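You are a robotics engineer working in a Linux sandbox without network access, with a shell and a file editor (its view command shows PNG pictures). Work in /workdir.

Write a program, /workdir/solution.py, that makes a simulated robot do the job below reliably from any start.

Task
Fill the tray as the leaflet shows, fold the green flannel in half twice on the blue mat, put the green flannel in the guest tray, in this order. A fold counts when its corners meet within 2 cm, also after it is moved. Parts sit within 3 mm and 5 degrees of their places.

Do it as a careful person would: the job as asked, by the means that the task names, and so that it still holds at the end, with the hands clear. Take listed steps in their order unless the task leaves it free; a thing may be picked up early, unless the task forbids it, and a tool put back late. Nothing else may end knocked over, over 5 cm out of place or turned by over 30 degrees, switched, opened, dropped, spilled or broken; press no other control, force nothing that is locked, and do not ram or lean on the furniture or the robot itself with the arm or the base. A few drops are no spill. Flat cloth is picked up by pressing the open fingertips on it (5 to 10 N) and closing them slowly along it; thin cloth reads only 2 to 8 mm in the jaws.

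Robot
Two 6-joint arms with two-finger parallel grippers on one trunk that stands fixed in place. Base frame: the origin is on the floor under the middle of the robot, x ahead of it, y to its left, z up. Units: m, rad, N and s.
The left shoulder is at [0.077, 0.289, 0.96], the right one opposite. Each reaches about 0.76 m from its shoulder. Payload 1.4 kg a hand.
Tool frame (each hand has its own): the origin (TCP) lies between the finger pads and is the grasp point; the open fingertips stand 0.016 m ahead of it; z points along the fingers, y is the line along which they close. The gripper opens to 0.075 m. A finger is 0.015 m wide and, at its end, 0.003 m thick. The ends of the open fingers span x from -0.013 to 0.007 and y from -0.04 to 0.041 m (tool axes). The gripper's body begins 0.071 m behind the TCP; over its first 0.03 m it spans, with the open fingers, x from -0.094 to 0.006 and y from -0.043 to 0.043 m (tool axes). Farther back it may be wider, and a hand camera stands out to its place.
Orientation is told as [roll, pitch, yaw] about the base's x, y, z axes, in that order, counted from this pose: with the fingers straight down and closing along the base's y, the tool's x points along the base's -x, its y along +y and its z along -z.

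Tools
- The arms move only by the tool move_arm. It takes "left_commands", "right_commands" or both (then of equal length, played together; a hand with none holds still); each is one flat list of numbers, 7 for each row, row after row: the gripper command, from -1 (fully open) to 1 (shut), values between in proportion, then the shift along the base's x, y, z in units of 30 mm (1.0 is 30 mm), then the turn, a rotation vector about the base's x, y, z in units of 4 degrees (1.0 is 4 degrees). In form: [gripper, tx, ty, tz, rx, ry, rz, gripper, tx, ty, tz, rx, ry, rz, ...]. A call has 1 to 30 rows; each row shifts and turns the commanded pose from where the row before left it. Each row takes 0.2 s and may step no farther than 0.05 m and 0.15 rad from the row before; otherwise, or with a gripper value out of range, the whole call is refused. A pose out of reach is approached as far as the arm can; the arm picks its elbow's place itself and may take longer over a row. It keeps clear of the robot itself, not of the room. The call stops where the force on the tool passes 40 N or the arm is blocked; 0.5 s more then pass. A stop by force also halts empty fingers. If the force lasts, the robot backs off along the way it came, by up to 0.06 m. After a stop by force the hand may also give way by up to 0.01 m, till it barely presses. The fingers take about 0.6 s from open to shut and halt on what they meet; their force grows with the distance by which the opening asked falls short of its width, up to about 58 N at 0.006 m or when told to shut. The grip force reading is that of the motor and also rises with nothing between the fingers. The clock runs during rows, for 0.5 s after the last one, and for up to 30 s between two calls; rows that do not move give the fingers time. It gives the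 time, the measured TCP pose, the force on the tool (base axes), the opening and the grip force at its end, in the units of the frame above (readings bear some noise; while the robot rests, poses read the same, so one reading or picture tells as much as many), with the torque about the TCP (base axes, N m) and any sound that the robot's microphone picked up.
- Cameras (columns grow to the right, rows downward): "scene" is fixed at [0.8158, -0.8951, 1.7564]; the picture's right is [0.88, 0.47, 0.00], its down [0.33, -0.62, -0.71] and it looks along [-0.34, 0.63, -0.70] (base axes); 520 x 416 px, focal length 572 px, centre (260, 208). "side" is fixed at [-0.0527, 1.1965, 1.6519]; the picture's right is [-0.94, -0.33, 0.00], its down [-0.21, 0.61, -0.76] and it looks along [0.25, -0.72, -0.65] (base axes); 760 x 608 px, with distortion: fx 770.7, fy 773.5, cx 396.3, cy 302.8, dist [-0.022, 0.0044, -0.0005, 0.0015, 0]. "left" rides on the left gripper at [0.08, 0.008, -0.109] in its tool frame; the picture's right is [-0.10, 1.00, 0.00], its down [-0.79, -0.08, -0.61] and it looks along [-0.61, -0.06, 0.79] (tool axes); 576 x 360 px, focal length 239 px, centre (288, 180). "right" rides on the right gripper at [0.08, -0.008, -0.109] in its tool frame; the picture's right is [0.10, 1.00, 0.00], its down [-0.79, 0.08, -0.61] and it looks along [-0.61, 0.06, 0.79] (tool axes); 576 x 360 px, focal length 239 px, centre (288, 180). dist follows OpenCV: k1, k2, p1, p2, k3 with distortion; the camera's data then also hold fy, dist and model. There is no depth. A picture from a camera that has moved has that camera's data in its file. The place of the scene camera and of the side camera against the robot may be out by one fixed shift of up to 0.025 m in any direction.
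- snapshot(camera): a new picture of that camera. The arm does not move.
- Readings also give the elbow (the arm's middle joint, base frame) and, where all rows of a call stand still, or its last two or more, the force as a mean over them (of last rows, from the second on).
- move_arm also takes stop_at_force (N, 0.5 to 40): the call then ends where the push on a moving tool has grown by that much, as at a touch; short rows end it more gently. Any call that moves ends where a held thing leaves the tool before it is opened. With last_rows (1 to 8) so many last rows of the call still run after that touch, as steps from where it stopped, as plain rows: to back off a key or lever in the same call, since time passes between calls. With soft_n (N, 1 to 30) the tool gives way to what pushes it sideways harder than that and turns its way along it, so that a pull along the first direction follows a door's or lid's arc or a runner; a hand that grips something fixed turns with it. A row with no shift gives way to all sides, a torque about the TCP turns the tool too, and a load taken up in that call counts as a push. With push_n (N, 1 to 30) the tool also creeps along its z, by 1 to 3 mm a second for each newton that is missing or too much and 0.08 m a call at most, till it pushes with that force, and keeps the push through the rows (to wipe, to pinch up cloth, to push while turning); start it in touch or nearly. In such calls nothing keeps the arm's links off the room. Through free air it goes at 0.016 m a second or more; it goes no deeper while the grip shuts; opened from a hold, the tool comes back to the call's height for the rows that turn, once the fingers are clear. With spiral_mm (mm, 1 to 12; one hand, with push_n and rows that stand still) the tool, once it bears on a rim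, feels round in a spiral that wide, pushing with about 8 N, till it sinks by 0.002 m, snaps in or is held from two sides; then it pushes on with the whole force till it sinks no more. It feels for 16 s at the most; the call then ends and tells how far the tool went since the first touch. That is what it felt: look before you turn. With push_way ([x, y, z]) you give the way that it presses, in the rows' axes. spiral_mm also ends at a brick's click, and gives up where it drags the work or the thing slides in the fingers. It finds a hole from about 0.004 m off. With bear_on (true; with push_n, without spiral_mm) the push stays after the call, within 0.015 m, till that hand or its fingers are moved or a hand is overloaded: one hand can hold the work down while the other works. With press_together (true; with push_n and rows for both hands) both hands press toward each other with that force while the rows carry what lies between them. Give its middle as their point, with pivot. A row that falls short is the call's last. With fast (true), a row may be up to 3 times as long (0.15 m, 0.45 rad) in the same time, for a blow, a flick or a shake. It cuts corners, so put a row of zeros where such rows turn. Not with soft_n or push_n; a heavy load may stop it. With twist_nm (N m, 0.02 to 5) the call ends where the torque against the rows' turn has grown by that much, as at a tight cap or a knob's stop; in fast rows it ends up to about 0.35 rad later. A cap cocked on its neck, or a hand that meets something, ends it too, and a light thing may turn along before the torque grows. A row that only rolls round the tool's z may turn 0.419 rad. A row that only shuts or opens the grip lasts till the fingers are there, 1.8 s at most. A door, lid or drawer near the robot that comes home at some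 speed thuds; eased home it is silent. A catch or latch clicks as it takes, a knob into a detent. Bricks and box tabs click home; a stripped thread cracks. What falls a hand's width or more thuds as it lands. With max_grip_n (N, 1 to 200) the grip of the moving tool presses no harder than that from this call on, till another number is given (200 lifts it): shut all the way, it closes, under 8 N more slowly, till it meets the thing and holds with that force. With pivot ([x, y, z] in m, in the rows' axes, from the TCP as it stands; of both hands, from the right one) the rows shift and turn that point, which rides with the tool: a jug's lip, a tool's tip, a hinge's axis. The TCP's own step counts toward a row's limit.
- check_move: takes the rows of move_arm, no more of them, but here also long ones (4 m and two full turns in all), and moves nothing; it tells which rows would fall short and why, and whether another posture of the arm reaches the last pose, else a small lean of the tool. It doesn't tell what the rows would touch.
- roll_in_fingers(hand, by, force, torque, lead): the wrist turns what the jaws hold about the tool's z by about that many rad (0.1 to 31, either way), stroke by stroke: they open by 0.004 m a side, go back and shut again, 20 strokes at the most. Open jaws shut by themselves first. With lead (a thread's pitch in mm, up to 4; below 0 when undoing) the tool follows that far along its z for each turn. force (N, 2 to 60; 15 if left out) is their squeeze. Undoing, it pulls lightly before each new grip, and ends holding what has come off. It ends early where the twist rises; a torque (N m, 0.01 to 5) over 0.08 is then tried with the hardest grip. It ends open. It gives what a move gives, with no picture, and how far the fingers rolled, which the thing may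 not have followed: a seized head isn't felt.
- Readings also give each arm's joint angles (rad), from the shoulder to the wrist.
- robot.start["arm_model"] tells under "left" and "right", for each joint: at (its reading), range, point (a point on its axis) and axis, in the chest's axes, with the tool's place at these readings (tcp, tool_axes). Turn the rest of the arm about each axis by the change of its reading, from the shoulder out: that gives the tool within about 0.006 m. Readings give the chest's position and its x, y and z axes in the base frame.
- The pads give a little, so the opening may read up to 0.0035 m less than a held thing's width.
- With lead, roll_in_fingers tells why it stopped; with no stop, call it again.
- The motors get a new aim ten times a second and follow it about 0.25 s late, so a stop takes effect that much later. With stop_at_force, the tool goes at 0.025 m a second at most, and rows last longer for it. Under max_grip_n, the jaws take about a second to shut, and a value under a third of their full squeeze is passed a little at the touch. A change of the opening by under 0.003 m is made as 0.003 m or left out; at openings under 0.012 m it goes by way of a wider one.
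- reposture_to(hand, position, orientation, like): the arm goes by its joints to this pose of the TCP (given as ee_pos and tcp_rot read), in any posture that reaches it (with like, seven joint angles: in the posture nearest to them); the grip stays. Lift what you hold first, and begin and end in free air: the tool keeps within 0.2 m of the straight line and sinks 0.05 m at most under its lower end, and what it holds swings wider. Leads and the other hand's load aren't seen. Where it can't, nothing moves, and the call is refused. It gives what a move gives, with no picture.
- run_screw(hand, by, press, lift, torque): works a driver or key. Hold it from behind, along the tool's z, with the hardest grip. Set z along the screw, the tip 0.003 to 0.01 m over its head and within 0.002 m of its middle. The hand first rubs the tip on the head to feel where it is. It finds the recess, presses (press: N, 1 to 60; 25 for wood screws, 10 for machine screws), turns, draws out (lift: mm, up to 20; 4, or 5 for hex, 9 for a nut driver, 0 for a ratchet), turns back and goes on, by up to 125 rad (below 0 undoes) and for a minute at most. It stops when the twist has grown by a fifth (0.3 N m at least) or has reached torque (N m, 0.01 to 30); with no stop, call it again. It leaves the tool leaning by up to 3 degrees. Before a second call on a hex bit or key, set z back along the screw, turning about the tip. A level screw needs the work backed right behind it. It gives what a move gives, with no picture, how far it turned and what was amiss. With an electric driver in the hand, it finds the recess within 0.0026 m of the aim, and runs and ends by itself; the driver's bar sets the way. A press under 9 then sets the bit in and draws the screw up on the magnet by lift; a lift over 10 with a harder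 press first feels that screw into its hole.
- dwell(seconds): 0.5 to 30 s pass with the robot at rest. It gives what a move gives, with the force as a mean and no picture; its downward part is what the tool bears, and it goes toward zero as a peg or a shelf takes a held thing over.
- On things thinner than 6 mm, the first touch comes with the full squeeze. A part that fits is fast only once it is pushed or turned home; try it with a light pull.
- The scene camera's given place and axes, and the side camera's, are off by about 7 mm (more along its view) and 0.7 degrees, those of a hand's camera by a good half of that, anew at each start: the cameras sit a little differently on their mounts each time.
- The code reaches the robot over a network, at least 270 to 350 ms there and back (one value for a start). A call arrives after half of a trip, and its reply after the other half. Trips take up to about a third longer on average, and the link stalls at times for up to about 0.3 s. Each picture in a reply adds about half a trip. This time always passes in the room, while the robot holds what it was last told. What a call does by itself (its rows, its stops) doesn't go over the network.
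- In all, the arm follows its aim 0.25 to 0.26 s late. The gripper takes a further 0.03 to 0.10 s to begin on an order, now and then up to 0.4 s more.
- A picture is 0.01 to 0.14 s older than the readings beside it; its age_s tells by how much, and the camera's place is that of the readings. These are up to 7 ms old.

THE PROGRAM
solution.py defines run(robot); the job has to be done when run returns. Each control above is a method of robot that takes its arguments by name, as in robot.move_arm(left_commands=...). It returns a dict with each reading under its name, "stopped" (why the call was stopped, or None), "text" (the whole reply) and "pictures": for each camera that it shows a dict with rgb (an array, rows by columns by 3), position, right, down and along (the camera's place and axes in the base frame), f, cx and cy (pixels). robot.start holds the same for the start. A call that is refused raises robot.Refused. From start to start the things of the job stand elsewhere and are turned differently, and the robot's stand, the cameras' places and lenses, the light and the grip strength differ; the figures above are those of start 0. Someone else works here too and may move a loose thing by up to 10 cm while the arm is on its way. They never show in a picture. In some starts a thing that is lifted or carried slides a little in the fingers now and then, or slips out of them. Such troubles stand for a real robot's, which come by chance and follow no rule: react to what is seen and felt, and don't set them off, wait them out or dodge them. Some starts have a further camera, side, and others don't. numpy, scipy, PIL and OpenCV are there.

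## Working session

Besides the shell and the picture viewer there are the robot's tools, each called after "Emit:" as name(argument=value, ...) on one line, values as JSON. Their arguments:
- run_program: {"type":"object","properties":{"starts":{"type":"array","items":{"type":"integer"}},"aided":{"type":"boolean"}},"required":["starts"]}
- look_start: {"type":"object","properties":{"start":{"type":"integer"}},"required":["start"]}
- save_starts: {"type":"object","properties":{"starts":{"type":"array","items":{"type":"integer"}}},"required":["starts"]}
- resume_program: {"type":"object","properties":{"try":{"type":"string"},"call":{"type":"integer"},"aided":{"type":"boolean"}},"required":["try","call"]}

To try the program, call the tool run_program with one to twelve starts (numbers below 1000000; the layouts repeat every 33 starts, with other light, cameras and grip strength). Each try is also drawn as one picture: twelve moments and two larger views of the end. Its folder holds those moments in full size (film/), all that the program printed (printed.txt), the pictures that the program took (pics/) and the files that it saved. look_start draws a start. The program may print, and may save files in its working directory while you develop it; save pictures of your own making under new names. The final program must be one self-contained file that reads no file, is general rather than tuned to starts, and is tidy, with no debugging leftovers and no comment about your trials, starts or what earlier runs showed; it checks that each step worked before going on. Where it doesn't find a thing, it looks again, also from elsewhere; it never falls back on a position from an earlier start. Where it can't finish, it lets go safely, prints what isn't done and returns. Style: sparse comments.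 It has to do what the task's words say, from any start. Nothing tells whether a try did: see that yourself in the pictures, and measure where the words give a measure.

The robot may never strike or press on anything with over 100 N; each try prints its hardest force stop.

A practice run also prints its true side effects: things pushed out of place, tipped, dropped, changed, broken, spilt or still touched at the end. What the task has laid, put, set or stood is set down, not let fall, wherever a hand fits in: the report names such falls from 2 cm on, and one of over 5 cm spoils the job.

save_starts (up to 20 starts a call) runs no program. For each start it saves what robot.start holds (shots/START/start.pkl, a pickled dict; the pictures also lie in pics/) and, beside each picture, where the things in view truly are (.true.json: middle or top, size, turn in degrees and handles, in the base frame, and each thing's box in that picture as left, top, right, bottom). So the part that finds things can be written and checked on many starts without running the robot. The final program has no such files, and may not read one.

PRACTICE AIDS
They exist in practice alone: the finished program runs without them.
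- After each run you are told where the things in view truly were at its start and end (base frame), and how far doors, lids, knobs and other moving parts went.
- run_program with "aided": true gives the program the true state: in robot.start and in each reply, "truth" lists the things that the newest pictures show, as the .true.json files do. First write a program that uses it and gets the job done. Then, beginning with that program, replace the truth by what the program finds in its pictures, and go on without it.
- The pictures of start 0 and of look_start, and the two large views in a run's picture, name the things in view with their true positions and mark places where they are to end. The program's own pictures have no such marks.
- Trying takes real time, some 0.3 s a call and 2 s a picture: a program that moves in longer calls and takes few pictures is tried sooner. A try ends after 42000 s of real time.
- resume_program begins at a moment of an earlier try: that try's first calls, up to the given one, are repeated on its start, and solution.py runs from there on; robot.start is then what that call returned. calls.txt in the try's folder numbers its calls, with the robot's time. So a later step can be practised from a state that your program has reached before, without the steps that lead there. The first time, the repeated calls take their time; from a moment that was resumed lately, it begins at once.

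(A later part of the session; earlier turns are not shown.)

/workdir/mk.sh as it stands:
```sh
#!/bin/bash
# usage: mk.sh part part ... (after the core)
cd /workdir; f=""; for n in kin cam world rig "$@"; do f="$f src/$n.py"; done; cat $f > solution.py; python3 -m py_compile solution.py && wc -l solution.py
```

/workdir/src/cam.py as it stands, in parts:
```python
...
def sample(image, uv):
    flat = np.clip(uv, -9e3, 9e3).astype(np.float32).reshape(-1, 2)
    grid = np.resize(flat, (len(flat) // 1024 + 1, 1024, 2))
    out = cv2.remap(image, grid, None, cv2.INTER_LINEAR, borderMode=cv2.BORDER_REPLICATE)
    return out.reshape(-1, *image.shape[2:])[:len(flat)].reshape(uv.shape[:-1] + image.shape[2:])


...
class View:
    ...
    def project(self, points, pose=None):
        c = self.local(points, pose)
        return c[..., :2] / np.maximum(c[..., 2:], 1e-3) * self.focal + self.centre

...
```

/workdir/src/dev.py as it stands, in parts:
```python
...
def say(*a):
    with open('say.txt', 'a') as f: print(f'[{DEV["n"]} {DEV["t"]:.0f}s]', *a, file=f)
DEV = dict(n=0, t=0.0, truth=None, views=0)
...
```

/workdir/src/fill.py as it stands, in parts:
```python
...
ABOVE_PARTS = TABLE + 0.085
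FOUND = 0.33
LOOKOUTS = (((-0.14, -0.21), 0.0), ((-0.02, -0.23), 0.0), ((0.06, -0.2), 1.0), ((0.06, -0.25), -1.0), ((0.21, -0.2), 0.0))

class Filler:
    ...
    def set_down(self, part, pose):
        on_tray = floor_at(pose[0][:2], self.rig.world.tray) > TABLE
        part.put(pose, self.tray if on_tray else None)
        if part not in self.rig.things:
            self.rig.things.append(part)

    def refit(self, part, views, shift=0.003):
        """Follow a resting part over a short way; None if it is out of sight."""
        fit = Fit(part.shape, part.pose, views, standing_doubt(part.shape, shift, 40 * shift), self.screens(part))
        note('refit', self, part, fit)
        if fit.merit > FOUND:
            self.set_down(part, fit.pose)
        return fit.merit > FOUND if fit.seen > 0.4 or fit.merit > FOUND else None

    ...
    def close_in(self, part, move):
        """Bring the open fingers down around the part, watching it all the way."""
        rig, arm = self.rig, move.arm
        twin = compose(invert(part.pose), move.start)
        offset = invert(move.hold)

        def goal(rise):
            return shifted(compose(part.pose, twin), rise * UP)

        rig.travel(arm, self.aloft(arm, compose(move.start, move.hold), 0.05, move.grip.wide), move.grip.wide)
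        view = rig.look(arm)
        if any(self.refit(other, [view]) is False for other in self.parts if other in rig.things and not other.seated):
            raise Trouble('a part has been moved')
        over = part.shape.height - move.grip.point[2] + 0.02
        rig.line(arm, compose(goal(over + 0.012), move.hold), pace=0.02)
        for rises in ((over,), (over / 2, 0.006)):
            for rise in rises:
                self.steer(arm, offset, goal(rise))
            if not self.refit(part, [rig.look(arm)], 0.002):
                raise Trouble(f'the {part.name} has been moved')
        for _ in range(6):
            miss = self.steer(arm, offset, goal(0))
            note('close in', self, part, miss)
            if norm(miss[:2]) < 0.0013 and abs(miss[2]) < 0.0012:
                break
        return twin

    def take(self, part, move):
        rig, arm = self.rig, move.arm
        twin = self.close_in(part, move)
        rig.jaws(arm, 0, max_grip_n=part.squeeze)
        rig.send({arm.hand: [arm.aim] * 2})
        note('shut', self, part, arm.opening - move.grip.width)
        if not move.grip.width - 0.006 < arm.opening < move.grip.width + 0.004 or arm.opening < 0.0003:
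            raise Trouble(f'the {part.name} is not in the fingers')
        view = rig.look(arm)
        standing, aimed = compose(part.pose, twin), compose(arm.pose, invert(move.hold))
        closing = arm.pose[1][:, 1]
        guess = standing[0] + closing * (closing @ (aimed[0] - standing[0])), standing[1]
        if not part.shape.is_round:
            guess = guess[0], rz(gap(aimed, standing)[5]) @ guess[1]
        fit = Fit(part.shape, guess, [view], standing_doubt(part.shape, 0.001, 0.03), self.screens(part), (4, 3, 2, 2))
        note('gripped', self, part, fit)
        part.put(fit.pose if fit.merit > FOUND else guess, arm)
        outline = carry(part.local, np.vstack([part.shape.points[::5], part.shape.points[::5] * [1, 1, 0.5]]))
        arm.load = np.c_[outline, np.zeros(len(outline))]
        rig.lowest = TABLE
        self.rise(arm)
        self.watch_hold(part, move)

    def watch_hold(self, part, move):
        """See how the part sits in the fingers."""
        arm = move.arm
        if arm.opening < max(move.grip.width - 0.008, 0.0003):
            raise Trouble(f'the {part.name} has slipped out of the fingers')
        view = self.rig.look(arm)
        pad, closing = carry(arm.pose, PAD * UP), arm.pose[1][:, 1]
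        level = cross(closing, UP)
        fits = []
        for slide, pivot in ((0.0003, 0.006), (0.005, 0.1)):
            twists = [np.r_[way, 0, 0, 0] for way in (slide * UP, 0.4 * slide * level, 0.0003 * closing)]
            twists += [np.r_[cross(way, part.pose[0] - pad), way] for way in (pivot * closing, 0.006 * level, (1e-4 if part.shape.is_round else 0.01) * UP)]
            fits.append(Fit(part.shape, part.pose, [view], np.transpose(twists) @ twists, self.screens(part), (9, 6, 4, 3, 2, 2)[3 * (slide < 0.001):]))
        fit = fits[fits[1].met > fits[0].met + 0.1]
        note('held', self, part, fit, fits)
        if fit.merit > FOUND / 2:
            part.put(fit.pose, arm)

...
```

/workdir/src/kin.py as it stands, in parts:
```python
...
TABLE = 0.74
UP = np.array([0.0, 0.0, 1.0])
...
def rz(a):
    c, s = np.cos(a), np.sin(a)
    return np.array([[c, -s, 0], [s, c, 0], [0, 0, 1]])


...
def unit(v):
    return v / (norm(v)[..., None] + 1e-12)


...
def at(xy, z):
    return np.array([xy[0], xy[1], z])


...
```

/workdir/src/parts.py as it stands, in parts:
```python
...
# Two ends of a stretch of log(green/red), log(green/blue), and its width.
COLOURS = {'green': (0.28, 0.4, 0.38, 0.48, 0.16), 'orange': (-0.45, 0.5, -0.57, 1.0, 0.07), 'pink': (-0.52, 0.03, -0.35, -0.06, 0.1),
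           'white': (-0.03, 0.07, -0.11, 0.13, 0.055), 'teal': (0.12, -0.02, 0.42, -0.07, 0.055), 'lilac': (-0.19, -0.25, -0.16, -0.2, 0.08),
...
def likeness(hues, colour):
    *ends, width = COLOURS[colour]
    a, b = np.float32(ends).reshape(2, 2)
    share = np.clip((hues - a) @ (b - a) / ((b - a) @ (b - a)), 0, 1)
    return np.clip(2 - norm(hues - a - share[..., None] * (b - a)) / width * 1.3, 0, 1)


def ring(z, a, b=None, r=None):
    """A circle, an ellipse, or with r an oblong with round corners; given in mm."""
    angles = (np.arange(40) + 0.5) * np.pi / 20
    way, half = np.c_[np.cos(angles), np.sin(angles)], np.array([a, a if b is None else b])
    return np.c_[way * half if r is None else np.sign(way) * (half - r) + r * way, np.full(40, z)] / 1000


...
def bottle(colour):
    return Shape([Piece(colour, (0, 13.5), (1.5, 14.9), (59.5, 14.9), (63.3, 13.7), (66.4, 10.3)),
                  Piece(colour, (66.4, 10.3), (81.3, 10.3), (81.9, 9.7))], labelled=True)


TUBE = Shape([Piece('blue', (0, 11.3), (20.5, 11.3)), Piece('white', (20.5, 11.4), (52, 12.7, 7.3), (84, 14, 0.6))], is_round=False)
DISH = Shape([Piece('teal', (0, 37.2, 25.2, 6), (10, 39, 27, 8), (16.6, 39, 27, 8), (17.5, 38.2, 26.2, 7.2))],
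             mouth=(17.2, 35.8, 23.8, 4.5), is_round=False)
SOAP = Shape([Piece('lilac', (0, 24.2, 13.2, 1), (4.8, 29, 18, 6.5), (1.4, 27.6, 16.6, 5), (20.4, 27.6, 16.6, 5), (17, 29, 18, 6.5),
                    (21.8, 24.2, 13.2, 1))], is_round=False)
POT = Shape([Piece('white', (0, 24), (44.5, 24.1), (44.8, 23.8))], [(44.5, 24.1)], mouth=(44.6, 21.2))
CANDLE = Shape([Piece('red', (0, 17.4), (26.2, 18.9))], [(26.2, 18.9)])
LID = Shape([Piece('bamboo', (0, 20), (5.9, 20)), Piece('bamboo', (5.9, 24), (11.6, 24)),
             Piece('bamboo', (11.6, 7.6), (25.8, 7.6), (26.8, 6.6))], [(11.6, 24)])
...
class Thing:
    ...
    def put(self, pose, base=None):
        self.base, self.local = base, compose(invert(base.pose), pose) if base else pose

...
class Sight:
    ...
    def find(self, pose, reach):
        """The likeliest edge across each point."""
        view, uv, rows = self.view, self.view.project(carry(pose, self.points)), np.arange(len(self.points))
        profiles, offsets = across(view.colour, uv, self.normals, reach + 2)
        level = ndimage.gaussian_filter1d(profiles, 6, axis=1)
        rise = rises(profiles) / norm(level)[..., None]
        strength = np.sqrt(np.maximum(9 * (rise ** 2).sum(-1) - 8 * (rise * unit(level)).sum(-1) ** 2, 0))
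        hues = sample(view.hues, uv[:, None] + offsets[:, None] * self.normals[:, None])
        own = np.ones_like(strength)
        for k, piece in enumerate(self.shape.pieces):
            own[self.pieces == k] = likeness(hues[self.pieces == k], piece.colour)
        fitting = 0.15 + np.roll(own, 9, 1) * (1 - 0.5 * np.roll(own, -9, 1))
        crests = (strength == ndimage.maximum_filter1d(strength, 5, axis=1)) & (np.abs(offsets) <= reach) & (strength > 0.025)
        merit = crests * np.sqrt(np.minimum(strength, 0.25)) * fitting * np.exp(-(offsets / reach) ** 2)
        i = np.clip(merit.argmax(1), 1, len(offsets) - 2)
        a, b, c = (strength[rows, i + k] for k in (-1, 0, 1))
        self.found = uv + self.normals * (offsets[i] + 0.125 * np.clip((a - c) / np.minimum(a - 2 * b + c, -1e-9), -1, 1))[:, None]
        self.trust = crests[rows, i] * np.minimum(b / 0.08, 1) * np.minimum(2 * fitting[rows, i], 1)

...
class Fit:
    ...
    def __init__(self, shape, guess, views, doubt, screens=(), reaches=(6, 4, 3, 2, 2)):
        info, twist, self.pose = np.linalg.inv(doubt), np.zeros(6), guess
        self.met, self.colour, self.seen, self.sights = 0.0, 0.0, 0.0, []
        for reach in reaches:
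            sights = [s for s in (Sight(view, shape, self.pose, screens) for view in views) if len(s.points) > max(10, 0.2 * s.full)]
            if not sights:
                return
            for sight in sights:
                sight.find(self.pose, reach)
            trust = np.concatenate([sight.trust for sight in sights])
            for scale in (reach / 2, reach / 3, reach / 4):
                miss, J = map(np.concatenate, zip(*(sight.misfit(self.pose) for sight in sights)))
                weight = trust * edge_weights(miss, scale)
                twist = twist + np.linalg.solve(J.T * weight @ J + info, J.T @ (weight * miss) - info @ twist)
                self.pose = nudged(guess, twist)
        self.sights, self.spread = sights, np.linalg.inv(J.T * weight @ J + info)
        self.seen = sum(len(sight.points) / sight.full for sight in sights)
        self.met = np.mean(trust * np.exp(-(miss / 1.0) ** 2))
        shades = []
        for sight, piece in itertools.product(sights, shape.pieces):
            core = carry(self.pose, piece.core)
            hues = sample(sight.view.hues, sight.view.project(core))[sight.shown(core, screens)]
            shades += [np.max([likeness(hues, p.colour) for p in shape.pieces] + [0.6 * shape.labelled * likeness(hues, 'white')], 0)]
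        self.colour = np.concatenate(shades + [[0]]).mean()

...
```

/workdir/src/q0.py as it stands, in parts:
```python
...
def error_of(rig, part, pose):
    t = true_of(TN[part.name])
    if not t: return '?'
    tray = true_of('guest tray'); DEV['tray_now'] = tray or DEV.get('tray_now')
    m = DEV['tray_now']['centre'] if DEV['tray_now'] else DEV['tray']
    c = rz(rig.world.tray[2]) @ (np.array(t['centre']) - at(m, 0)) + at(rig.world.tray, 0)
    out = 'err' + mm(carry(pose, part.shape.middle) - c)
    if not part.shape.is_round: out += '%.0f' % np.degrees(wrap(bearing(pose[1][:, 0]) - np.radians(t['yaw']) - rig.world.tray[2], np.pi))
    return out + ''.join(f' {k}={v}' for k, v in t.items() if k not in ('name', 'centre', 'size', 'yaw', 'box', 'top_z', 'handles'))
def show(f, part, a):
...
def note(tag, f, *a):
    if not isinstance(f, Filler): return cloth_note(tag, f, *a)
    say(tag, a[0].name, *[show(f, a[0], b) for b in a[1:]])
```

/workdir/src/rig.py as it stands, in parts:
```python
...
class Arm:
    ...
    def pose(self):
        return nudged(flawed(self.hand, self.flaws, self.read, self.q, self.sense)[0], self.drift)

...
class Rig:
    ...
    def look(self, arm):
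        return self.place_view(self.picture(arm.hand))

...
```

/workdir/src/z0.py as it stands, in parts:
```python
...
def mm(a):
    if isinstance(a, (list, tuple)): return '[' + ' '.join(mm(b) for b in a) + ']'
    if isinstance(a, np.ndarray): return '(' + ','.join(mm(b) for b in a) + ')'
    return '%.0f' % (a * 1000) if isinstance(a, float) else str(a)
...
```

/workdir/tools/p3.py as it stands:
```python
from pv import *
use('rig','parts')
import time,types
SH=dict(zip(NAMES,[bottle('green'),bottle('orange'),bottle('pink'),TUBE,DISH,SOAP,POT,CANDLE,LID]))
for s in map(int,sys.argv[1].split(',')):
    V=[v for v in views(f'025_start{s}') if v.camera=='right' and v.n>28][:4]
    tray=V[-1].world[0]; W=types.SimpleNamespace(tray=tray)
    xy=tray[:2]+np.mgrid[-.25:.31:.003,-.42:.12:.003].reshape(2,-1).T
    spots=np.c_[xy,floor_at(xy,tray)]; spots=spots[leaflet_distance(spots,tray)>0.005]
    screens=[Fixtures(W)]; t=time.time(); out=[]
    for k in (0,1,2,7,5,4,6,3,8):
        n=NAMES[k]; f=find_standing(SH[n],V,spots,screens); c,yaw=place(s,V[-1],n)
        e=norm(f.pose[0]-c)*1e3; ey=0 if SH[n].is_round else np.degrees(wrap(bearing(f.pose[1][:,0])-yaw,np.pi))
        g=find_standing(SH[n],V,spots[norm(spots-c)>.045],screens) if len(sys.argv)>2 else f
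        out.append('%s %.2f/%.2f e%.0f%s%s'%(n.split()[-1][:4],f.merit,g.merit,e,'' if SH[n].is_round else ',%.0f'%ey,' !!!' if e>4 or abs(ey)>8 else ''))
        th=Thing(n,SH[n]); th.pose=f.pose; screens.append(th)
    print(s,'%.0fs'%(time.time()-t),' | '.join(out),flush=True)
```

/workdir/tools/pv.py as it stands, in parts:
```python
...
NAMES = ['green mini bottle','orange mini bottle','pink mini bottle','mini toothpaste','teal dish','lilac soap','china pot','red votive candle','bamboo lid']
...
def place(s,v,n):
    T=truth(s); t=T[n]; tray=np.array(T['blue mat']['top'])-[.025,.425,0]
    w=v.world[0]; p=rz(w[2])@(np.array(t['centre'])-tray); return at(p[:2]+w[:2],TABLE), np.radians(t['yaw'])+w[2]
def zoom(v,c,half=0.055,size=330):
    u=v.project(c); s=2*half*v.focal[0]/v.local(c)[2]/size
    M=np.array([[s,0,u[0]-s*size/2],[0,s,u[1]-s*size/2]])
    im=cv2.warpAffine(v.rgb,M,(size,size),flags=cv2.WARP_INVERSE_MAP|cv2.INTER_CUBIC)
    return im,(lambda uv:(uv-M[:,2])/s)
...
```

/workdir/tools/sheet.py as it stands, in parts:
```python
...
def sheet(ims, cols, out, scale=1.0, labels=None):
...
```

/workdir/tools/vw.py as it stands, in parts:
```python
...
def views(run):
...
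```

View /workdir/v/a.png

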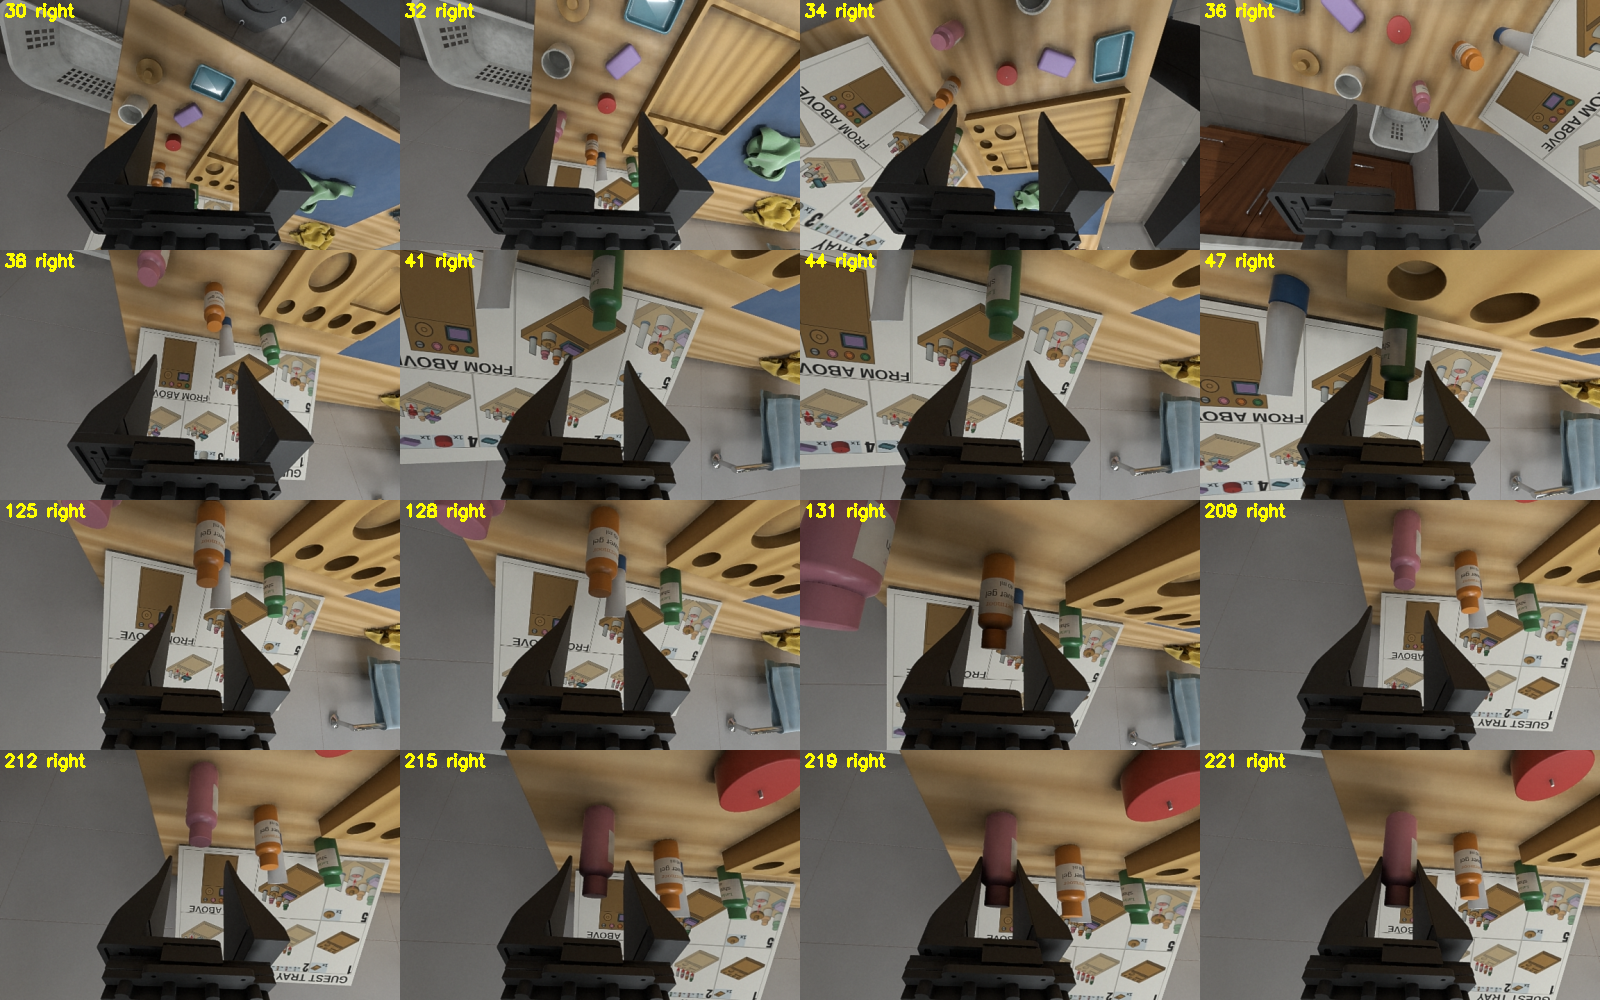

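```bash
cd /workdir/tools && cat > p5.py <<'EOF'
from pv import *
use('rig','parts')
SH=dict(zip(NAMES,[bottle('green'),bottle('orange'),bottle('pink'),TUBE,DISH,SOAP,POT,CANDLE,LID]))
ims=[]
for s,ns,name in ((0,(44,47),0),(0,(128,131),1),(0,(212,215,219),2),(5,None,0),(15,None,0)):
    V=[v for v in views(f'027_start{s}') if v.camera!='scene' and v.camera!='side']
    V=[v for v in V if v.n in ns] if ns else V[-3:-1]
    for v in V:
        c,_=place(s,v,NAMES[name]); o=[]
        e=unit((v.pose[0]-c)*[1,1,0])
        for z,r in ((.006,.015),(.03,.015),(.055,.015),(.075,.01)):
            for side in (-.8,0,.8):
                p=c+z*UP+r*(rz(side)@e); uv=v.project(p)[None]+np.mgrid[-1:2,-1:2].reshape(2,-1).T
                if side!=0 and z!=.006: continue
                o.append('%s %d'%(sample(v.hues,uv).mean(0).round(2),sample(v.light,uv).mean()/2))
        print(s,v.n,NAMES[name][:5],' | '.join(o)); ims.append(zoom(v,c+.04*UP,.06,260)[0][::-1,::-1])
sheet(ims,6,'../v/a.png')
EOF
python3 p5.py
```

```text
0 44 green [0.09 0.51] 49 | [0.21 0.59] 30 | [0.18 0.59] 34 | [-0.07  0.13] 74 | [0.01 0.32] 68 | [0.3  0.57] 46
0 47 green [-0.25  0.5 ] 108 | [-0.27  0.55] 93 | [-0.23  0.54] 70 | [-0.1   0.16] 69 | [-0.05  0.3 ] 66 | [0.2  0.69] 33
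0 128 orang [-0.54  0.9 ] 82 | [-0.58  0.99] 61 | [-0.57  0.94] 49 | [-0.16  0.21] 107 | [-0.37  0.44] 92 | [-0.6   0.91] 72
0 131 orang [-0.57  0.96] 73 | [-0.6   1.17] 54 | [-0.6   1.04] 42 | [-0.18  0.23] 94 | [-0.36  0.39] 77 | [-0.66  0.92] 50
0 212 pink  [-0.49  0.09] 85 | [-0.52  0.06] 71 | [-0.52  0.1 ] 52 | [-0.52  0.05] 84 | [-0.5   0.04] 89 | [-0.52  0.01] 84
0 215 pink  [-0.51  0.06] 76 | [-0.53  0.05] 62 | [-0.53  0.07] 47 | [-0.52  0.05] 75 | [-0.49  0.07] 72 | [-0.6   0.11] 53
0 219 pink  [-0.51  0.05] 83 | [-0.53  0.06] 62 | [-0.52  0.11] 47 | [-0.52  0.07] 77 | [-0.5   0.06] 73 | [-0.57  0.15] 34
5 89 green [0.22 0.58] 39 | [0.25 0.58] 36 | [0.2  0.57] 37 | [-0.11  0.15] 90 | [-0.05  0.28] 70 | [0.27 0.57] 29
5 95 green [0.22 0.58] 39 | [0.27 0.57] 33 | [0.23 0.52] 37 | [-0.12  0.14] 84 | [-0.08  0.26] 65 | [0.2  0.54] 15
15 47 green [0.15 0.55] 70 | [0.28 0.55] 62 | [-0.05  0.48] 76 | [-0.09  0.14] 126 | [-0.04  0.14] 156 | [0.37 0.51] 60
15 51 green [0.15 0.52] 67 | [0.26 0.55] 54 | [-0.07  0.47] 74 | [-0.09  0.13] 117 | [-0.06  0.13] 142 | [0.35 0.51] 51
```

```bash
cd /workdir && python3 - <<'EOF'
p='/workdir/src/parts.py'; s=open(p).read()
s=s.replace('''def ring(z, a, b=None, r=None):''','''def likeness_in_shade(hues, colour, labelled=False):
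    """The same for a part that may lie in the hand's warm shadow, or wear a white label."""
    both = np.stack([hues, hues - np.float32([-0.08, 0.11])])
    return np.maximum(likeness(both, colour), labelled * 0.7 * likeness(both, 'white')).max(0)


def ring(z, a, b=None, r=None):''')
s=s.replace("own[self.pieces == k] = likeness(hues[self.pieces == k], piece.colour)","own[self.pieces == k] = likeness_in_shade(hues[self.pieces == k], piece.colour, self.shape.labelled and k == 0)")
s=s.replace("shades += [np.max([likeness(hues, p.colour) for p in shape.pieces] + [0.6 * shape.labelled * likeness(hues, 'white')], 0)]","shades += [np.max([likeness_in_shade(hues, p.colour, shape.labelled and piece is shape.pieces[0]) for p in shape.pieces], 0)]")
s=s.replace("'green': (0.28, 0.4, 0.38, 0.48, 0.16)","'green': (0.26, 0.45, 0.38, 0.48, 0.16)")
open(p,'w').write(s)
p='/workdir/src/fill.py'; s=open(p).read()
s=s.replace("FOUND = 0.33\n","FOUND, FOLLOWED = 0.33, 0.16\n")
s=s.replace('''        if fit.merit > FOUND:
            self.set_down(part, fit.pose)
        return fit.merit > FOUND if fit.seen > 0.4 or fit.merit > FOUND else None''','''        if fit.merit > least:
            self.set_down(part, fit.pose)
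        return fit.merit > least if fit.seen > 0.4 or fit.merit > least else None''')
s=s.replace("def refit(self, part, views, shift=0.003):","def refit(self, part, views, shift=0.003, least=FOUND):")
s=s.replace("self.refit(other, [view]) is False","self.refit(other, [view], least=FOLLOWED) is False").replace("[rig.look(arm)], 0.002):","[rig.look(arm)], 0.002, FOLLOWED):")
s=s.replace("part.put(fit.pose if fit.merit > FOUND else guess, arm)","part.put(fit.pose if fit.merit > FOLLOWED else guess, arm)")
s=s.replace("fit = fits[fits[1].met > fits[0].met + 0.1]","fit = fits[1] if fits[1].met > fits[0].met + 0.1 else fits[0]").replace("FOUND / 2","FOLLOWED")
open(p,'w').write(s)
p='/workdir/src/q0.py'; s=open(p).read()
s=s.replace("""    return out + ''.join(f' {k}={v}' for k, v in t.items() if k not in ('name', 'centre', 'size', 'yaw', 'box', 'top_z', 'handles'))""","""    return out + (' tilt%s' % t['tilt'] if t.get('tilt') else '') + (' at' + mm(np.array(t['centre']) - at(m, TABLE + part.shape.height / 2)) if DEV.pop('at', 0) else '')""")
s=s.replace("    say(tag, a[0].name,","    if tag == 'refit' and a[1].seen == 0: return\n    if tag == 'check': DEV['at'] = 1\n    say(tag, a[0].name,")
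open(p,'w').write(s)
p='/workdir/tools/p3.py'; s=open(p).read()
s=s.replace("th.pose=f.pose","th.put(f.pose)")
open(p,'w').write(s)
EOF
./mk.sh setup parts plan fill z0 q0 q1 dev; cd tools; python3 p3.py 0,12,31 x
```

```text
1862 solution.py
0 11s bott 0.65/0.15 e1 | bott 0.65/0.02 e0 | bott 0.80/0.02 e0 | cand 0.86/0.00 e0 | soap 0.87/0.00 e0,-0 | dish 0.70/0.20 e1,0 | pot 0.89/0.17 e1 | toot 0.69/0.10 e1,3 | lid 0.76/0.38 e1
12 10s bott 0.80/0.06 e1 | bott 0.81/0.06 e2 | bott 0.72/0.05 e1 | cand 0.87/0.01 e1 | soap 0.91/0.00 e1,0 | dish 0.69/0.13 e1,0 | pot 0.86/0.37 e1 | toot 0.80/0.26 e1,-0 | lid 0.85/0.40 e1
31 11s bott 0.70/0.03 e1 | bott 0.75/0.03 e0 | bott 0.81/0.04 e2 | cand 0.81/0.02 e1 | soap 0.94/0.00 e1,-0 | dish 0.50/0.13 e1,0 | pot 0.84/0.25 e0 | toot 0.64/0.20 e1,4 | lid 0.58/0.28 e0
```

Emit:
run_program(starts=[0,5,15], aided=true)

```text
start 0: the program ran to its end; ended at 604 s after 371 calls; force stops 0; side effects: none; picture: runs/028_start0/film.png
truly, at the start (base frame, m): green mini bottle middle [0.665, -0.061, 0.781], turned 22.0 degrees; orange mini bottle middle [0.614, -0.189, 0.781], turned -105.0 degrees; pink mini bottle middle [0.569, -0.277, 0.781], turned 121.0 degrees; mini toothpaste middle [0.668, -0.148, 0.782], turned 118.0 degrees; teal dish middle [0.326, -0.172, 0.749], turned -90.0 degrees; lilac soap middle [0.413, -0.186, 0.751], turned -32.0 degrees; china pot middle [0.439, -0.294, 0.762], turned -32.0 degrees; red votive candle middle [0.5, -0.188, 0.754], turned 49.0 degrees; bamboo lid middle [0.354, -0.287, 0.753], turned 105.0 degrees; green flannel middle [0.51, 0.286, 0.764], its own corners [[0.596, 0.283, 0.748], [0.507, 0.253, 0.743], [0.554, 0.227, 0.76], [0.446, 0.427, 0.744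]], 22% lying open; blue mat top [0.48, 0.425, 0.74], turned 90.0 degrees; guest tray top [0.398, 0.0, 0.748], turned -90.0 degrees; guest tray middle [0.455, 0.0, 0.754], turned -90.0 degrees
truly, at the end (base frame, m): green mini bottle middle [0.594, 0.077, 0.789], turned 38.0 degrees; orange mini bottle middle [0.593, 0.026, 0.789], turned -75.0 degrees; pink mini bottle middle [0.593, -0.025, 0.789], turned 166.0 degrees; mini toothpaste middle [0.595, -0.077, 0.794], turned 91.0 degrees; teal dish middle [0.536, 0.048, 0.769], turned -89.0 degrees; lilac soap middle [0.532, 0.047, 0.776], turned -89.0 degrees; china pot middle [0.535, -0.055, 0.776], turned -16.0 degrees; red votive candle middle [0.535, -0.054, 0.773], turned 34.0 degrees; bamboo lid middle [0.535, -0.054, 0.806], turned 135.0 degrees; green flannel middle [0.51, 0.286, 0.764], its own corners [[0.596, 0.283, 0.748], [0.507, 0.253, 0.743], [0.554, 0.227, 0.76], [0.446, 0.427, 0.744]], 22% lying open; blue mat top [0.48, 0.425, 0.74], turned 90.0 degrees; guest tray top [0.398, 0.0, 0.748], turned -90.0 degrees; folded pink t-shirt middle [0.446, 0.811, 0.79], turned -90.0 degrees; folded cream t-shirt middle [0.449, 0.804, 0.77], turned -89.0 degrees; folded blue t-shirt middle [0.453, 0.808, 0.75], turned -91.0 degrees

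start 5: the program ran to its end; ended at 780 s after 429 calls; force stops 0; side effects: none; picture: runs/028_start5/film.png
truly, at the start (base frame, m): green mini bottle middle [0.535, -0.169, 0.781], turned -31.0 degrees; orange mini bottle middle [0.682, -0.115, 0.781], turned -180.0 degrees; pink mini bottle middle [0.537, -0.244, 0.781], turned 113.0 degrees; mini toothpaste middle [0.612, -0.108, 0.782], turned 159.0 degrees; teal dish middle [0.383, -0.125, 0.749], turned 84.0 degrees; lilac soap middle [0.465, -0.142, 0.751], turned -88.0 degrees; china pot middle [0.461, -0.227, 0.762], turned -163.0 degrees; red votive candle middle [0.656, -0.214, 0.754], turned -156.0 degrees; bamboo lid middle [0.348, -0.223, 0.753], turned 81.0 degrees; green flannel middle [0.527, 0.393, 0.766], its own corners [[0.6, 0.493, 0.743], [0.539, 0.367, 0.743], [0.591, 0.388, 0.763], [0.418, 0.483, 0.743]], 26% lying open; blue mat top [0.53, 0.475, 0.74], turned 90.0 degrees; guest tray top [0.448, 0.05, 0.748], turned -90.0 degrees; guest tray middle [0.505, 0.05, 0.754], turned -90.0 degrees
truly, at the end (base frame, m): green mini bottle middle [0.643, 0.129, 0.789], turned -1.0 degrees; orange mini bottle middle [0.643, 0.075, 0.789], turned 135.0 degrees; pink mini bottle middle [0.644, 0.025, 0.789], turned 144.0 degrees; mini toothpaste middle [0.644, -0.027, 0.794], turned 90.0 degrees; teal dish middle [0.585, 0.099, 0.769], turned 89.0 degrees; lilac soap middle [0.459, -0.145, 0.758], turned -147.0 degrees; china pot middle [0.585, -0.006, 0.776], turned -149.0 degrees; red votive candle middle [0.584, -0.006, 0.773], turned -141.0 degrees; bamboo lid middle [0.585, -0.005, 0.806], turned 112.0 degrees; green flannel middle [0.527, 0.393, 0.766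], its own corners [[0.6, 0.493, 0.743], [0.539, 0.367, 0.743], [0.591, 0.388, 0.763], [0.418, 0.483, 0.743]], 26% lying open; blue mat top [0.53, 0.475, 0.74], turned 90.0 degrees; guest tray top [0.448, 0.05, 0.748], turned -90.0 degrees; folded pink t-shirt middle [0.496, 0.861, 0.79], turned -90.0 degrees

start 15: the program ran to its end; ended at 705 s after 415 calls; force stops 0; side effects: none; picture: runs/028_start15/film.png
truly, at the start (base frame, m): green mini bottle middle [0.448, -0.092, 0.781], turned -130.0 degrees; orange mini bottle middle [0.381, -0.175, 0.781], turned -68.0 degrees; pink mini bottle middle [0.194, -0.051, 0.781], turned -68.0 degrees; mini toothpaste middle [0.523, -0.159, 0.782], turned -101.0 degrees; teal dish middle [0.32, -0.084, 0.749], turned 1.0 degrees; lilac soap middle [0.201, -0.198, 0.751], turned -156.0 degrees; china pot middle [0.305, -0.204, 0.762], turned 17.0 degrees; red votive candle middle [0.515, -0.053, 0.754], turned -26.0 degrees; bamboo lid middle [0.22, -0.13, 0.753], turned 7.0 degrees; green flannel middle [0.456, 0.425, 0.765], its own corners [[0.562, 0.461, 0.744], [0.457, 0.39, 0.744], [0.496, 0.349, 0.746], [0.377, 0.564, 0.745]], 24% lying open; blue mat top [0.38, 0.525, 0.74], turned 90.0 degrees; guest tray top [0.298, 0.1, 0.748], turned -90.0 degrees; guest tray middle [0.355, 0.1, 0.754], turned -90.0 degrees
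truly, at the end (base frame, m): green mini bottle middle [0.495, 0.178, 0.789], turned -99.0 degrees; orange mini bottle middle [0.494, 0.127, 0.789], turned -38.0 degrees; pink mini bottle middle [0.494, 0.075, 0.789], turned -158.0 degrees; mini toothpaste middle [0.493, 0.023, 0.794], turned -91.0 degrees; teal dish middle [0.435, 0.149, 0.769], turned 90.0 degrees; lilac soap middle [0.434, 0.149, 0.776], turned -90.0 degrees; china pot middle [0.435, 0.045, 0.776], turned -5.0 degrees; red votive candle middle [0.434, 0.044, 0.773], turned 3.0 degrees; bamboo lid middle [0.435, 0.045, 0.806], turned 81.0 degrees; green flannel middle [0.456, 0.425, 0.765], its own corners [[0.562, 0.461, 0.744], [0.457, 0.39, 0.744], [0.496, 0.349, 0.746], [0.377, 0.564, 0.745]], 24% lying open; blue mat top [0.38, 0.525, 0.74], turned 90.0 degrees; guest tray top [0.298, 0.1, 0.748], turned -90.0 degrees; folded pink t-shirt middle [0.345, 0.911, 0.79], turned -90.0 degrees; folded cream t-shirt middle [0.349, 0.904, 0.77], turned -89.0 degrees; folded blue t-shirt middle [0.352, 0.908, 0.75], turned -91.0 degrees
```

```bash
cd /workdir
grep -v "refit\|found" runs/028_start0/say.txt | cut -c1-150 | sed 's/ bottle//' | awk '/plan/{n++} n==1||n==4||n==6||n==7||n==8'
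```

```text
[39 77s] plan green right grip0 lean0.8 merit0.84 seat
[48 100s] close in green (-0.2,-0.8,-0.4|0.1,-0.0,0.1)
[50 103s] shut green -0.8
[51 103s] gripped green m0.61 c0.57 s0.6 err(2,-0,0) tilt1
[53 105s] held green m0.70 c0.43 s0.8 err(1,-1,-0) tilt2 [0.70 (0.1,0.0,0.1|-0.1,-0.1,0.0); 0.72 (0.7,0.2,0.2|0.2,-1.2,0.0)]
[55 108s] held green m0.76 c0.70 s0.8 err(1,1,0) tilt1 [0.76 (0.0,-0.0,0.1|-0.1,-0.1,0.0); 0.75 (0.1,0.0,0.1|0.2,-0.6,0.0)]
[59 113s] held green m0.71 c0.59 s0.8 err(1,1,0) tilt1 [0.71 (0.0,-0.1,-0.1|-0.1,-0.0,0.0); 0.76 (-0.6,-0.5,-0.1|-0.3,0.2,0.0)]
[60 115s] over green 8.0 (-0.0,-4.5,-3.9|-0.1,0.1,-0.5)
[61 117s] over green 5.0 (2.3,-0.2,4.5|0.2,-0.3,-0.3)
[62 118s] over green 3.0 (-0.4,-0.2,0.4|-0.2,0.0,-0.0)
[63 120s] in green 17.0 (-0.5,-0.5,-5.0|-0.1,0.1,-0.1) -1.1
[64 121s] in green 11.0 (-1.1,-0.9,-3.6|-0.3,0.3,0.2) 2.5
[65 123s] in green 5.0 (-0.4,-0.0,0.3|-0.4,0.2,-0.0) 2.3
[66 124s] in green 0.0 (-0.8,-0.5,0.5|-0.1,0.2,0.0) 1.9
[66 124s] lowered green True
[71 131s] check green m0.88 c0.87 s0.7 err(1,0,-0) at(139,77,8) (0.8,-1.0,-0.1|-0.1,-0.0,0.0)
[148 254s] plan toothpaste right grip0 lean0.7 merit0.85 seat
[157 270s] close in toothpaste (-0.3,0.3,2.1|0.1,-0.2,0.3)
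[158 271s] close in toothpaste (0.1,0.7,3.6|0.1,-0.2,0.3)
[159 272s] close in toothpaste (0.5,0.3,3.7|0.1,-0.2,0.3)
[160 274s] close in toothpaste (2.2,0.2,4.1|0.0,-0.4,0.3)
[161 275s] close in toothpaste (1.6,0.3,1.1|0.2,-0.3,-0.5)
[162 277s] close in toothpaste (-0.6,-0.0,-1.3|0.1,0.0,-0.4)
[164 280s] shut toothpaste -3.5
[165 280s] gripped toothpaste m0.49 c0.98 s0.7 err(3,-1,0)-2
[167 282s] held toothpaste m0.50 c0.98 s0.7 err(2,-0,-1)-2 tilt1 [0.50 (0.0,-0.0,0.1|0.0,-0.0,-0.0); 0.55 (-0.5,-0.3,0.6|-0.2,0.4,-0.0)]
[169 286s] held toothpaste m0.50 c0.97 s0.7 err(2,-1,-1)-2 tilt2 [0.50 (0.0,0.1,0.1|0.1,-0.0,-0.0); 0.53 (-0.6,0.0,0.5|0.0,0.4,-0.0)]
[173 290s] held toothpaste m0.47 c0.97 s0.7 err(2,-1,0)-1 [0.47 (-0.0,0.0,0.0|0.0,0.0,-0.0); 0.51 (-0.8,-0.1,0.4|-0.0,0.5,-0.0)]
[174 293s] over toothpaste 8.0 (-0.2,-1.3,-5.4|-0.4,0.4,0.1)
[175 294s] over toothpaste 5.0 (-0.8,-0.6,0.1|-0.1,0.2,0.0)
[176 296s] over toothpaste 3.0 (-0.8,-0.9,-1.8|-0.1,0.2,0.0)
[177 297s] over toothpaste 2.0 (0.5,0.7,1.3|0.1,-0.2,0.1)
[178 298s] over toothpaste 2.0 (0.7,-1.3,2.8|0.1,-0.1,-0.2)
[179 300s] over toothpaste 2.0 (0.9,-1.6,1.9|0.2,-0.0,-0.2)
[180 301s] in toothpaste 17.0 (-0.1,-1.8,-3.8|0.0,0.1,-0.3) 0.7
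[181 303s] in toothpaste 11.0 (-1.1,-0.9,-3.8|-0.0,0.3,0.2) 4.6
[182 304s] in toothpaste 5.0 (-1.0,0.9,1.2|-0.2,0.1,0.2) 3.5
[183 306s] in toothpaste 0.0 (-0.9,0.0,-3.0|-0.2,0.1,0.0) 5.8
[184 307s] in toothpaste 0.0 (-1.1,-1.1,-3.3|-0.2,0.3,0.1) 8.6
[185 309s] in toothpaste 0.0 (-3.2,-1.1,-3.1|-0.4,0.8,-0.1) 11.0
[186 310s] in toothpaste 0.0 (-2.6,-1.7,-3.0|-0.3,0.6,-0.2) 13.5
[186 310s] lowered toothpaste True
[191 317s] check toothpaste m0.52 c0.96 s0.8 err(-0,0,-4)-2 at(140,-77,12) (0.6,1.0,0.0|-0.1,0.0,-0.7)
[230 381s] plan dish left grip4 lean0.3 merit0.65 seat
[239 397s] close in dish (0.1,0.1,-0.9|-0.0,-0.1,-0.1)
[241 401s] shut dish 0.5
[242 401s] gripped dish m0.56 c0.95 s0.8 err(1,2,-2)-0 tilt1
[244 403s] held dish m0.58 c0.95 s0.8 err(2,2,-1)0 tilt3 [0.58 (-0.3,-0.2,-0.1|-0.2,0.1,-0.2); 0.65 (-0.1,-1.4,-0.6|-0.1,0.1,-0.1)]
[246 408s] held dish m0.45 c0.95 s0.8 err(-0,1,-1)0 tilt2 [0.45 (-0.1,-0.1,-0.1|-0.1,0.1,-0.1); 0.55 (-0.0,-1.8,-0.5|0.4,0.0,-0.1)]
[250 413s] held dish m0.48 c0.95 s0.8 err(0,1,0)-0 tilt3 [0.48 (-0.1,-0.0,-0.1|-0.0,0.1,-0.1); 0.55 (-0.1,-1.7,0.0|0.2,0.0,-0.2)]
[251 415s] over dish 8.0 (0.7,-0.3,2.3|0.1,-0.2,-0.0)
[252 416s] over dish 5.0 (-0.4,-0.0,-0.7|0.2,-0.0,-0.0)
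[253 418s] over dish 3.0 (-0.2,1.4,-2.3|0.2,0.0,0.3)
[254 419s] over dish 2.0 (-0.3,0.5,0.9|0.1,0.0,0.2)
[255 421s] in dish 4.0 (-0.8,0.1,-2.4|0.2,0.1,0.1) 0.1
[256 422s] in dish 0.0 (-0.7,0.8,-3.1|0.2,0.3,-0.1) 3.1
[257 424s] in dish 0.0 (-0.8,0.4,-2.6|0.1,0.0,-0.1) 5.2
[258 425s] in dish 0.0 (-0.9,0.4,-2.5|0.2,0.2,-0.0) 7.1
[259 426s] in dish 0.0 (-0.4,1.0,-2.4|0.3,0.4,-0.1) 8.9
[259 426s] lowered dish True
[264 435s] check dish m0.79 c0.95 s0.8 err(-1,1,1)0 at(81,47,20) (-0.7,-0.3,0.0|0.0,-0.2,1.2)
[265 440s] plan candle right grip0 lean0.3 merit0.95 seat
[274 454s] close in candle (-1.2,0.2,1.2|-0.1,0.2,-0.0)
[275 455s] close in candle (-0.7,-0.0,1.6|-0.0,0.1,-0.0)
[276 457s] close in candle (-0.6,-0.2,1.6|-0.0,0.1,-0.2)
[277 458s] close in candle (1.8,0.1,0.3|0.1,-0.5,-0.1)
[278 460s] close in candle (2.3,0.3,1.7|0.2,-0.3,0.2)
[279 461s] close in candle (0.1,-0.1,-0.2|0.1,-0.1,0.3)
[281 464s] shut candle -0.6
[282 464s] gripped candle m0.82 c0.94 s0.8 err(0,-0,-1)
[284 467s] held candle m0.80 c0.93 s0.8 err(-0,-0,-1) tilt1 [0.80 (0.0,-0.0,-0.0|0.0,-0.1,0.0); 0.81 (0.3,0.0,-0.1|0.1,-0.5,0.0)]
[286 470s] held candle m0.81 c0.92 s0.8 err(1,-0,-1) tilt1 [0.81 (0.0,0.0,-0.0|0.0,-0.1,-0.0); 0.80 (0.1,0.0,-0.1|0.0,-0.2,-0.0)]
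[290 475s] held candle m0.80 c0.92 s0.8 err(0,-0,-1) tilt1 [0.80 (-0.0,0.0,-0.0|0.0,-0.0,0.0); 0.84 (-0.7,0.0,0.6|0.0,0.0,-0.0)]
[291 477s] over candle 8.0 (1.2,0.3,0.3|0.3,-0.3,0.1)
[292 479s] over candle 5.0 (-0.9,-0.2,-1.0|0.0,0.1,0.0)
[293 480s] over candle 3.0 (1.4,0.6,2.3|0.3,-0.3,0.1)
[294 481s] over candle 2.0 (0.7,0.7,1.8|0.1,-0.0,0.1)
[295 483s] over candle 2.0 (-1.6,-0.4,-2.3|-0.1,0.3,0.1)
[296 484s] over candle 2.0 (0.0,-0.3,-1.1|0.0,0.2,-0.2)
[297 486s] in candle 38.0 (0.6,-0.0,0.2|0.2,-0.0,-0.2) -1.5
[298 487s] in candle 32.0 (-0.1,-0.3,-3.5|-0.1,0.1,-0.2) 2.0
[299 489s] in candle 24.0 (-1.3,-0.5,-0.9|-0.2,0.3,-0.2) 2.9
[300 490s] in candle 24.0 (0.3,-0.6,1.3|0.0,0.0,0.1) 1.5
[300 490s] lowered candle True
[305 497s] check candle m0.88 c0.92 s0.3 err(1,0,-1) at(80,-54,20) (0.9,1.7,0.1|-0.0,0.0,0.0)
[306 502s] plan soap right grip0 lean0.6 merit0.85 seat
[315 517s] close in soap (-0.7,-0.8,0.0|-0.2,-0.0,0.0)
[317 520s] shut soap -0.5
[318 520s] gripped soap m0.59 c0.96 s0.8 err(-0,0,-0)-1
[320 522s] held soap m0.56 c0.96 s0.8 err(0,1,0)-1 tilt1 [0.56 (-0.0,0.0,0.1|0.1,-0.1,0.0); 0.58 (0.2,0.3,0.0|0.9,-0.6,0.0)]
[322 528s] held soap m0.77 c0.96 s0.8 err(2,-1,-1)-1 tilt1 [0.66 (-0.0,0.0,-0.2|-0.0,-0.0,0.0); 0.77 (0.1,0.0,-0.4|-0.0,-1.1,0.1)]
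[326 532s] held soap m0.82 c0.96 s0.8 err(2,-1,-1)-0 tilt2 [0.82 (0.0,-0.1,-0.0|-0.0,-0.0,0.1); 0.85 (-0.6,-0.0,0.3|-0.0,0.1,0.1)]
[327 534s] over soap 8.0 (0.1,-0.6,-2.5|-0.2,-0.3,0.2)
[328 536s] over soap 5.0 (0.7,1.3,3.0|0.1,-0.4,-0.1)
[329 537s] over soap 3.0 (-0.6,-1.5,-3.0|-0.2,0.1,-0.2)
[330 538s] over soap 2.0 (0.3,0.2,1.5|-0.1,-0.1,-0.1)
[331 540s] in soap 11.5 (-1.2,-0.4,-3.5|-0.1,0.3,-0.1) -0.1
[332 542s] in soap 5.5 (-0.3,-0.6,-2.1|-0.1,0.3,0.0) 2.1
[333 543s] in soap 0.0 (0.5,0.1,-0.6|0.0,0.3,0.1) 2.7
[333 543s] lowered soap True
[338 550s] check soap m0.82 c0.96 s0.7 err(1,1,-1)0 at(77,47,25) (-2.3,0.0,-0.0|0.0,-0.0,-0.1)
```

```bash
cd /workdir && grep "soap\|STOP\|rouble" runs/028_start5/say.txt | cut -c1-150 | sed 's/ bottle//' | tail -52; grep -h "trouble\|STOP\|check" runs/028_start{0,15}/say.txt | cut -c1-150
```

```text
[39 78s] found soap m0.89 c0.99 s3.2 err(0,0,-0)0
[201 360s] refit soap m0.86 c0.96 s1.0 err(1,-0,-0)0
[212 377s] STOP stopped in row 4 (right hand): the held thing left the tool; the commanded pose is now the measured one []
[212 377s] trouble pot the pot has slipped out of the fingers
[226 408s] refit soap m0.94 c0.99 s3.2 err(0,0,-0)0
[228 413s] refit soap m0.87 c0.96 s1.0 err(1,0,-0)0
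[261 469s] refit soap m0.94 c0.96 s1.0 err(2,-1,-0)0
[329 580s] plan soap left grip0 lean0.8 merit0.78 seat
[331 586s] refit soap m0.99 c0.67 s0.3 err(-0,0,-0)0
[334 591s] refit soap m0.67 c0.96 s1.0 err(0,-1,-0)0
[337 595s] refit soap m0.69 c0.87 s1.0 err(1,-1,-0)-0
[338 597s] close in soap (0.4,-0.4,0.6|0.1,0.3,-0.4)
[340 601s] shut soap -0.4
[341 601s] gripped soap m0.61 c0.92 s0.8 err(0,-1,-0)-0
[343 603s] held soap m0.35 c0.74 s0.8 err(0,-1,0)-0 tilt1 [0.35 (0.0,0.0,0.1|0.0,0.0,0.0); 0.38 (-0.1,0.0,0.3|-0.1,1.1,0.1)]
[344 606s] STOP stopped in row 6 (left hand): the held thing left the tool; the commanded pose is now the measured one []
[344 606s] trouble soap the soap has slipped out of the fingers
[358 640s] found soap m0.24 c0.97 s3.0 err(1,-0,-7)-2 tilt90
[358 640s] plan soap None
[358 640s] trouble soap the soap cannot be taken
[369 665s] found soap m0.19 c0.86 s3.0 err(1,-3,-7)-10 tilt90
[369 665s] plan soap None
[369 665s] trouble soap the soap cannot be taken
[380 690s] found soap m0.17 c0.87 s3.0 err(1,-2,-7)-10 tilt90
[380 690s] plan soap None
[380 690s] trouble soap the soap cannot be taken
[391 715s] found soap m0.17 c0.85 s3.0 err(2,-3,-7)-10 tilt90
[71 131s] check green bottle m0.88 c0.87 s0.7 err(1,0,-0) at(139,77,8) (0.8,-1.0,-0.1|-0.1,-0.0,0.0)
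[113 196s] check orange bottle m0.79 c0.87 s0.7 err(1,0,-0) at(138,26,8) (-0.3,0.1,-0.0|-0.1,0.0,-0.0)
[147 249s] check pink bottle m0.89 c0.96 s0.7 err(1,0,-0) at(138,-25,8) (-0.5,1.2,0.0|-0.0,0.1,0.0)
[191 317s] check toothpaste m0.52 c0.96 s0.8 err(-0,0,-4)-2 at(140,-77,12) (0.6,1.0,0.0|-0.1,0.0,-0.7)
[229 376s] check pot m0.92 c0.95 s0.8 err(0,-1,0) at(80,-55,15) (-0.8,0.3,-0.1|-0.1,-0.0,-0.0)
[264 435s] check dish m0.79 c0.95 s0.8 err(-1,1,1)0 at(81,47,20) (-0.7,-0.3,0.0|0.0,-0.2,1.2)
[305 497s] check candle m0.88 c0.92 s0.3 err(1,0,-1) at(80,-54,20) (0.9,1.7,0.1|-0.0,0.0,0.0)
[338 550s] check soap m0.82 c0.96 s0.7 err(1,1,-1)0 at(77,47,25) (-2.3,0.0,-0.0|0.0,-0.0,-0.1)
[369 598s] check lid m0.80 c0.99 s0.9 err(-0,-1,1) at(80,-54,53) (-0.7,1.0,-0.1|-0.1,0.1,-0.0)
[74 136s] check green bottle m0.82 c0.97 s0.8 err(-1,-1,-0) at(140,78,8) (0.4,-0.4,-0.0|0.1,0.0,-0.0)
[110 191s] check orange bottle m0.77 c0.86 s0.7 err(-0,0,-0) at(139,27,8) (-0.1,1.1,0.0|-0.1,0.0,0.0)
[148 258s] check pink bottle m0.83 c0.92 s0.7 err(0,-0,0) at(139,-25,8) (0.3,0.6,0.1|-0.1,0.1,-0.0)
[185 316s] check toothpaste m0.68 c0.96 s0.8 err(2,2,-4)1 at(138,-77,12) (1.1,2.4,0.1|-0.2,-0.0,-0.4)
[191 330s] trouble pot the pot has been moved
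[235 405s] check pot m0.90 c0.95 s0.8 err(-0,-1,0) at(80,-55,15) (-1.1,0.2,-0.1|-0.1,0.0,-0.0)
[273 469s] check dish m0.81 c0.95 s1.0 err(0,0,0)-0 at(79,49,20) (-1.8,1.0,-0.4|0.1,0.1,-0.1)
[309 526s] check candle m0.90 c0.94 s0.3 err(1,1,-1) at(79,-56,20) (-0.2,0.9,0.0|-0.0,-0.0,-0.0)
[378 641s] check soap m0.85 c0.96 s1.0 err(1,0,-1)-1 at(79,49,25) (0.5,0.1,0.2|-0.0,0.0,-0.4)
[413 700s] check lid m0.90 c0.99 s1.0 err(-0,-0,1) at(80,-55,53) (-0.4,0.3,-0.2|0.1,0.1,0.0)
```

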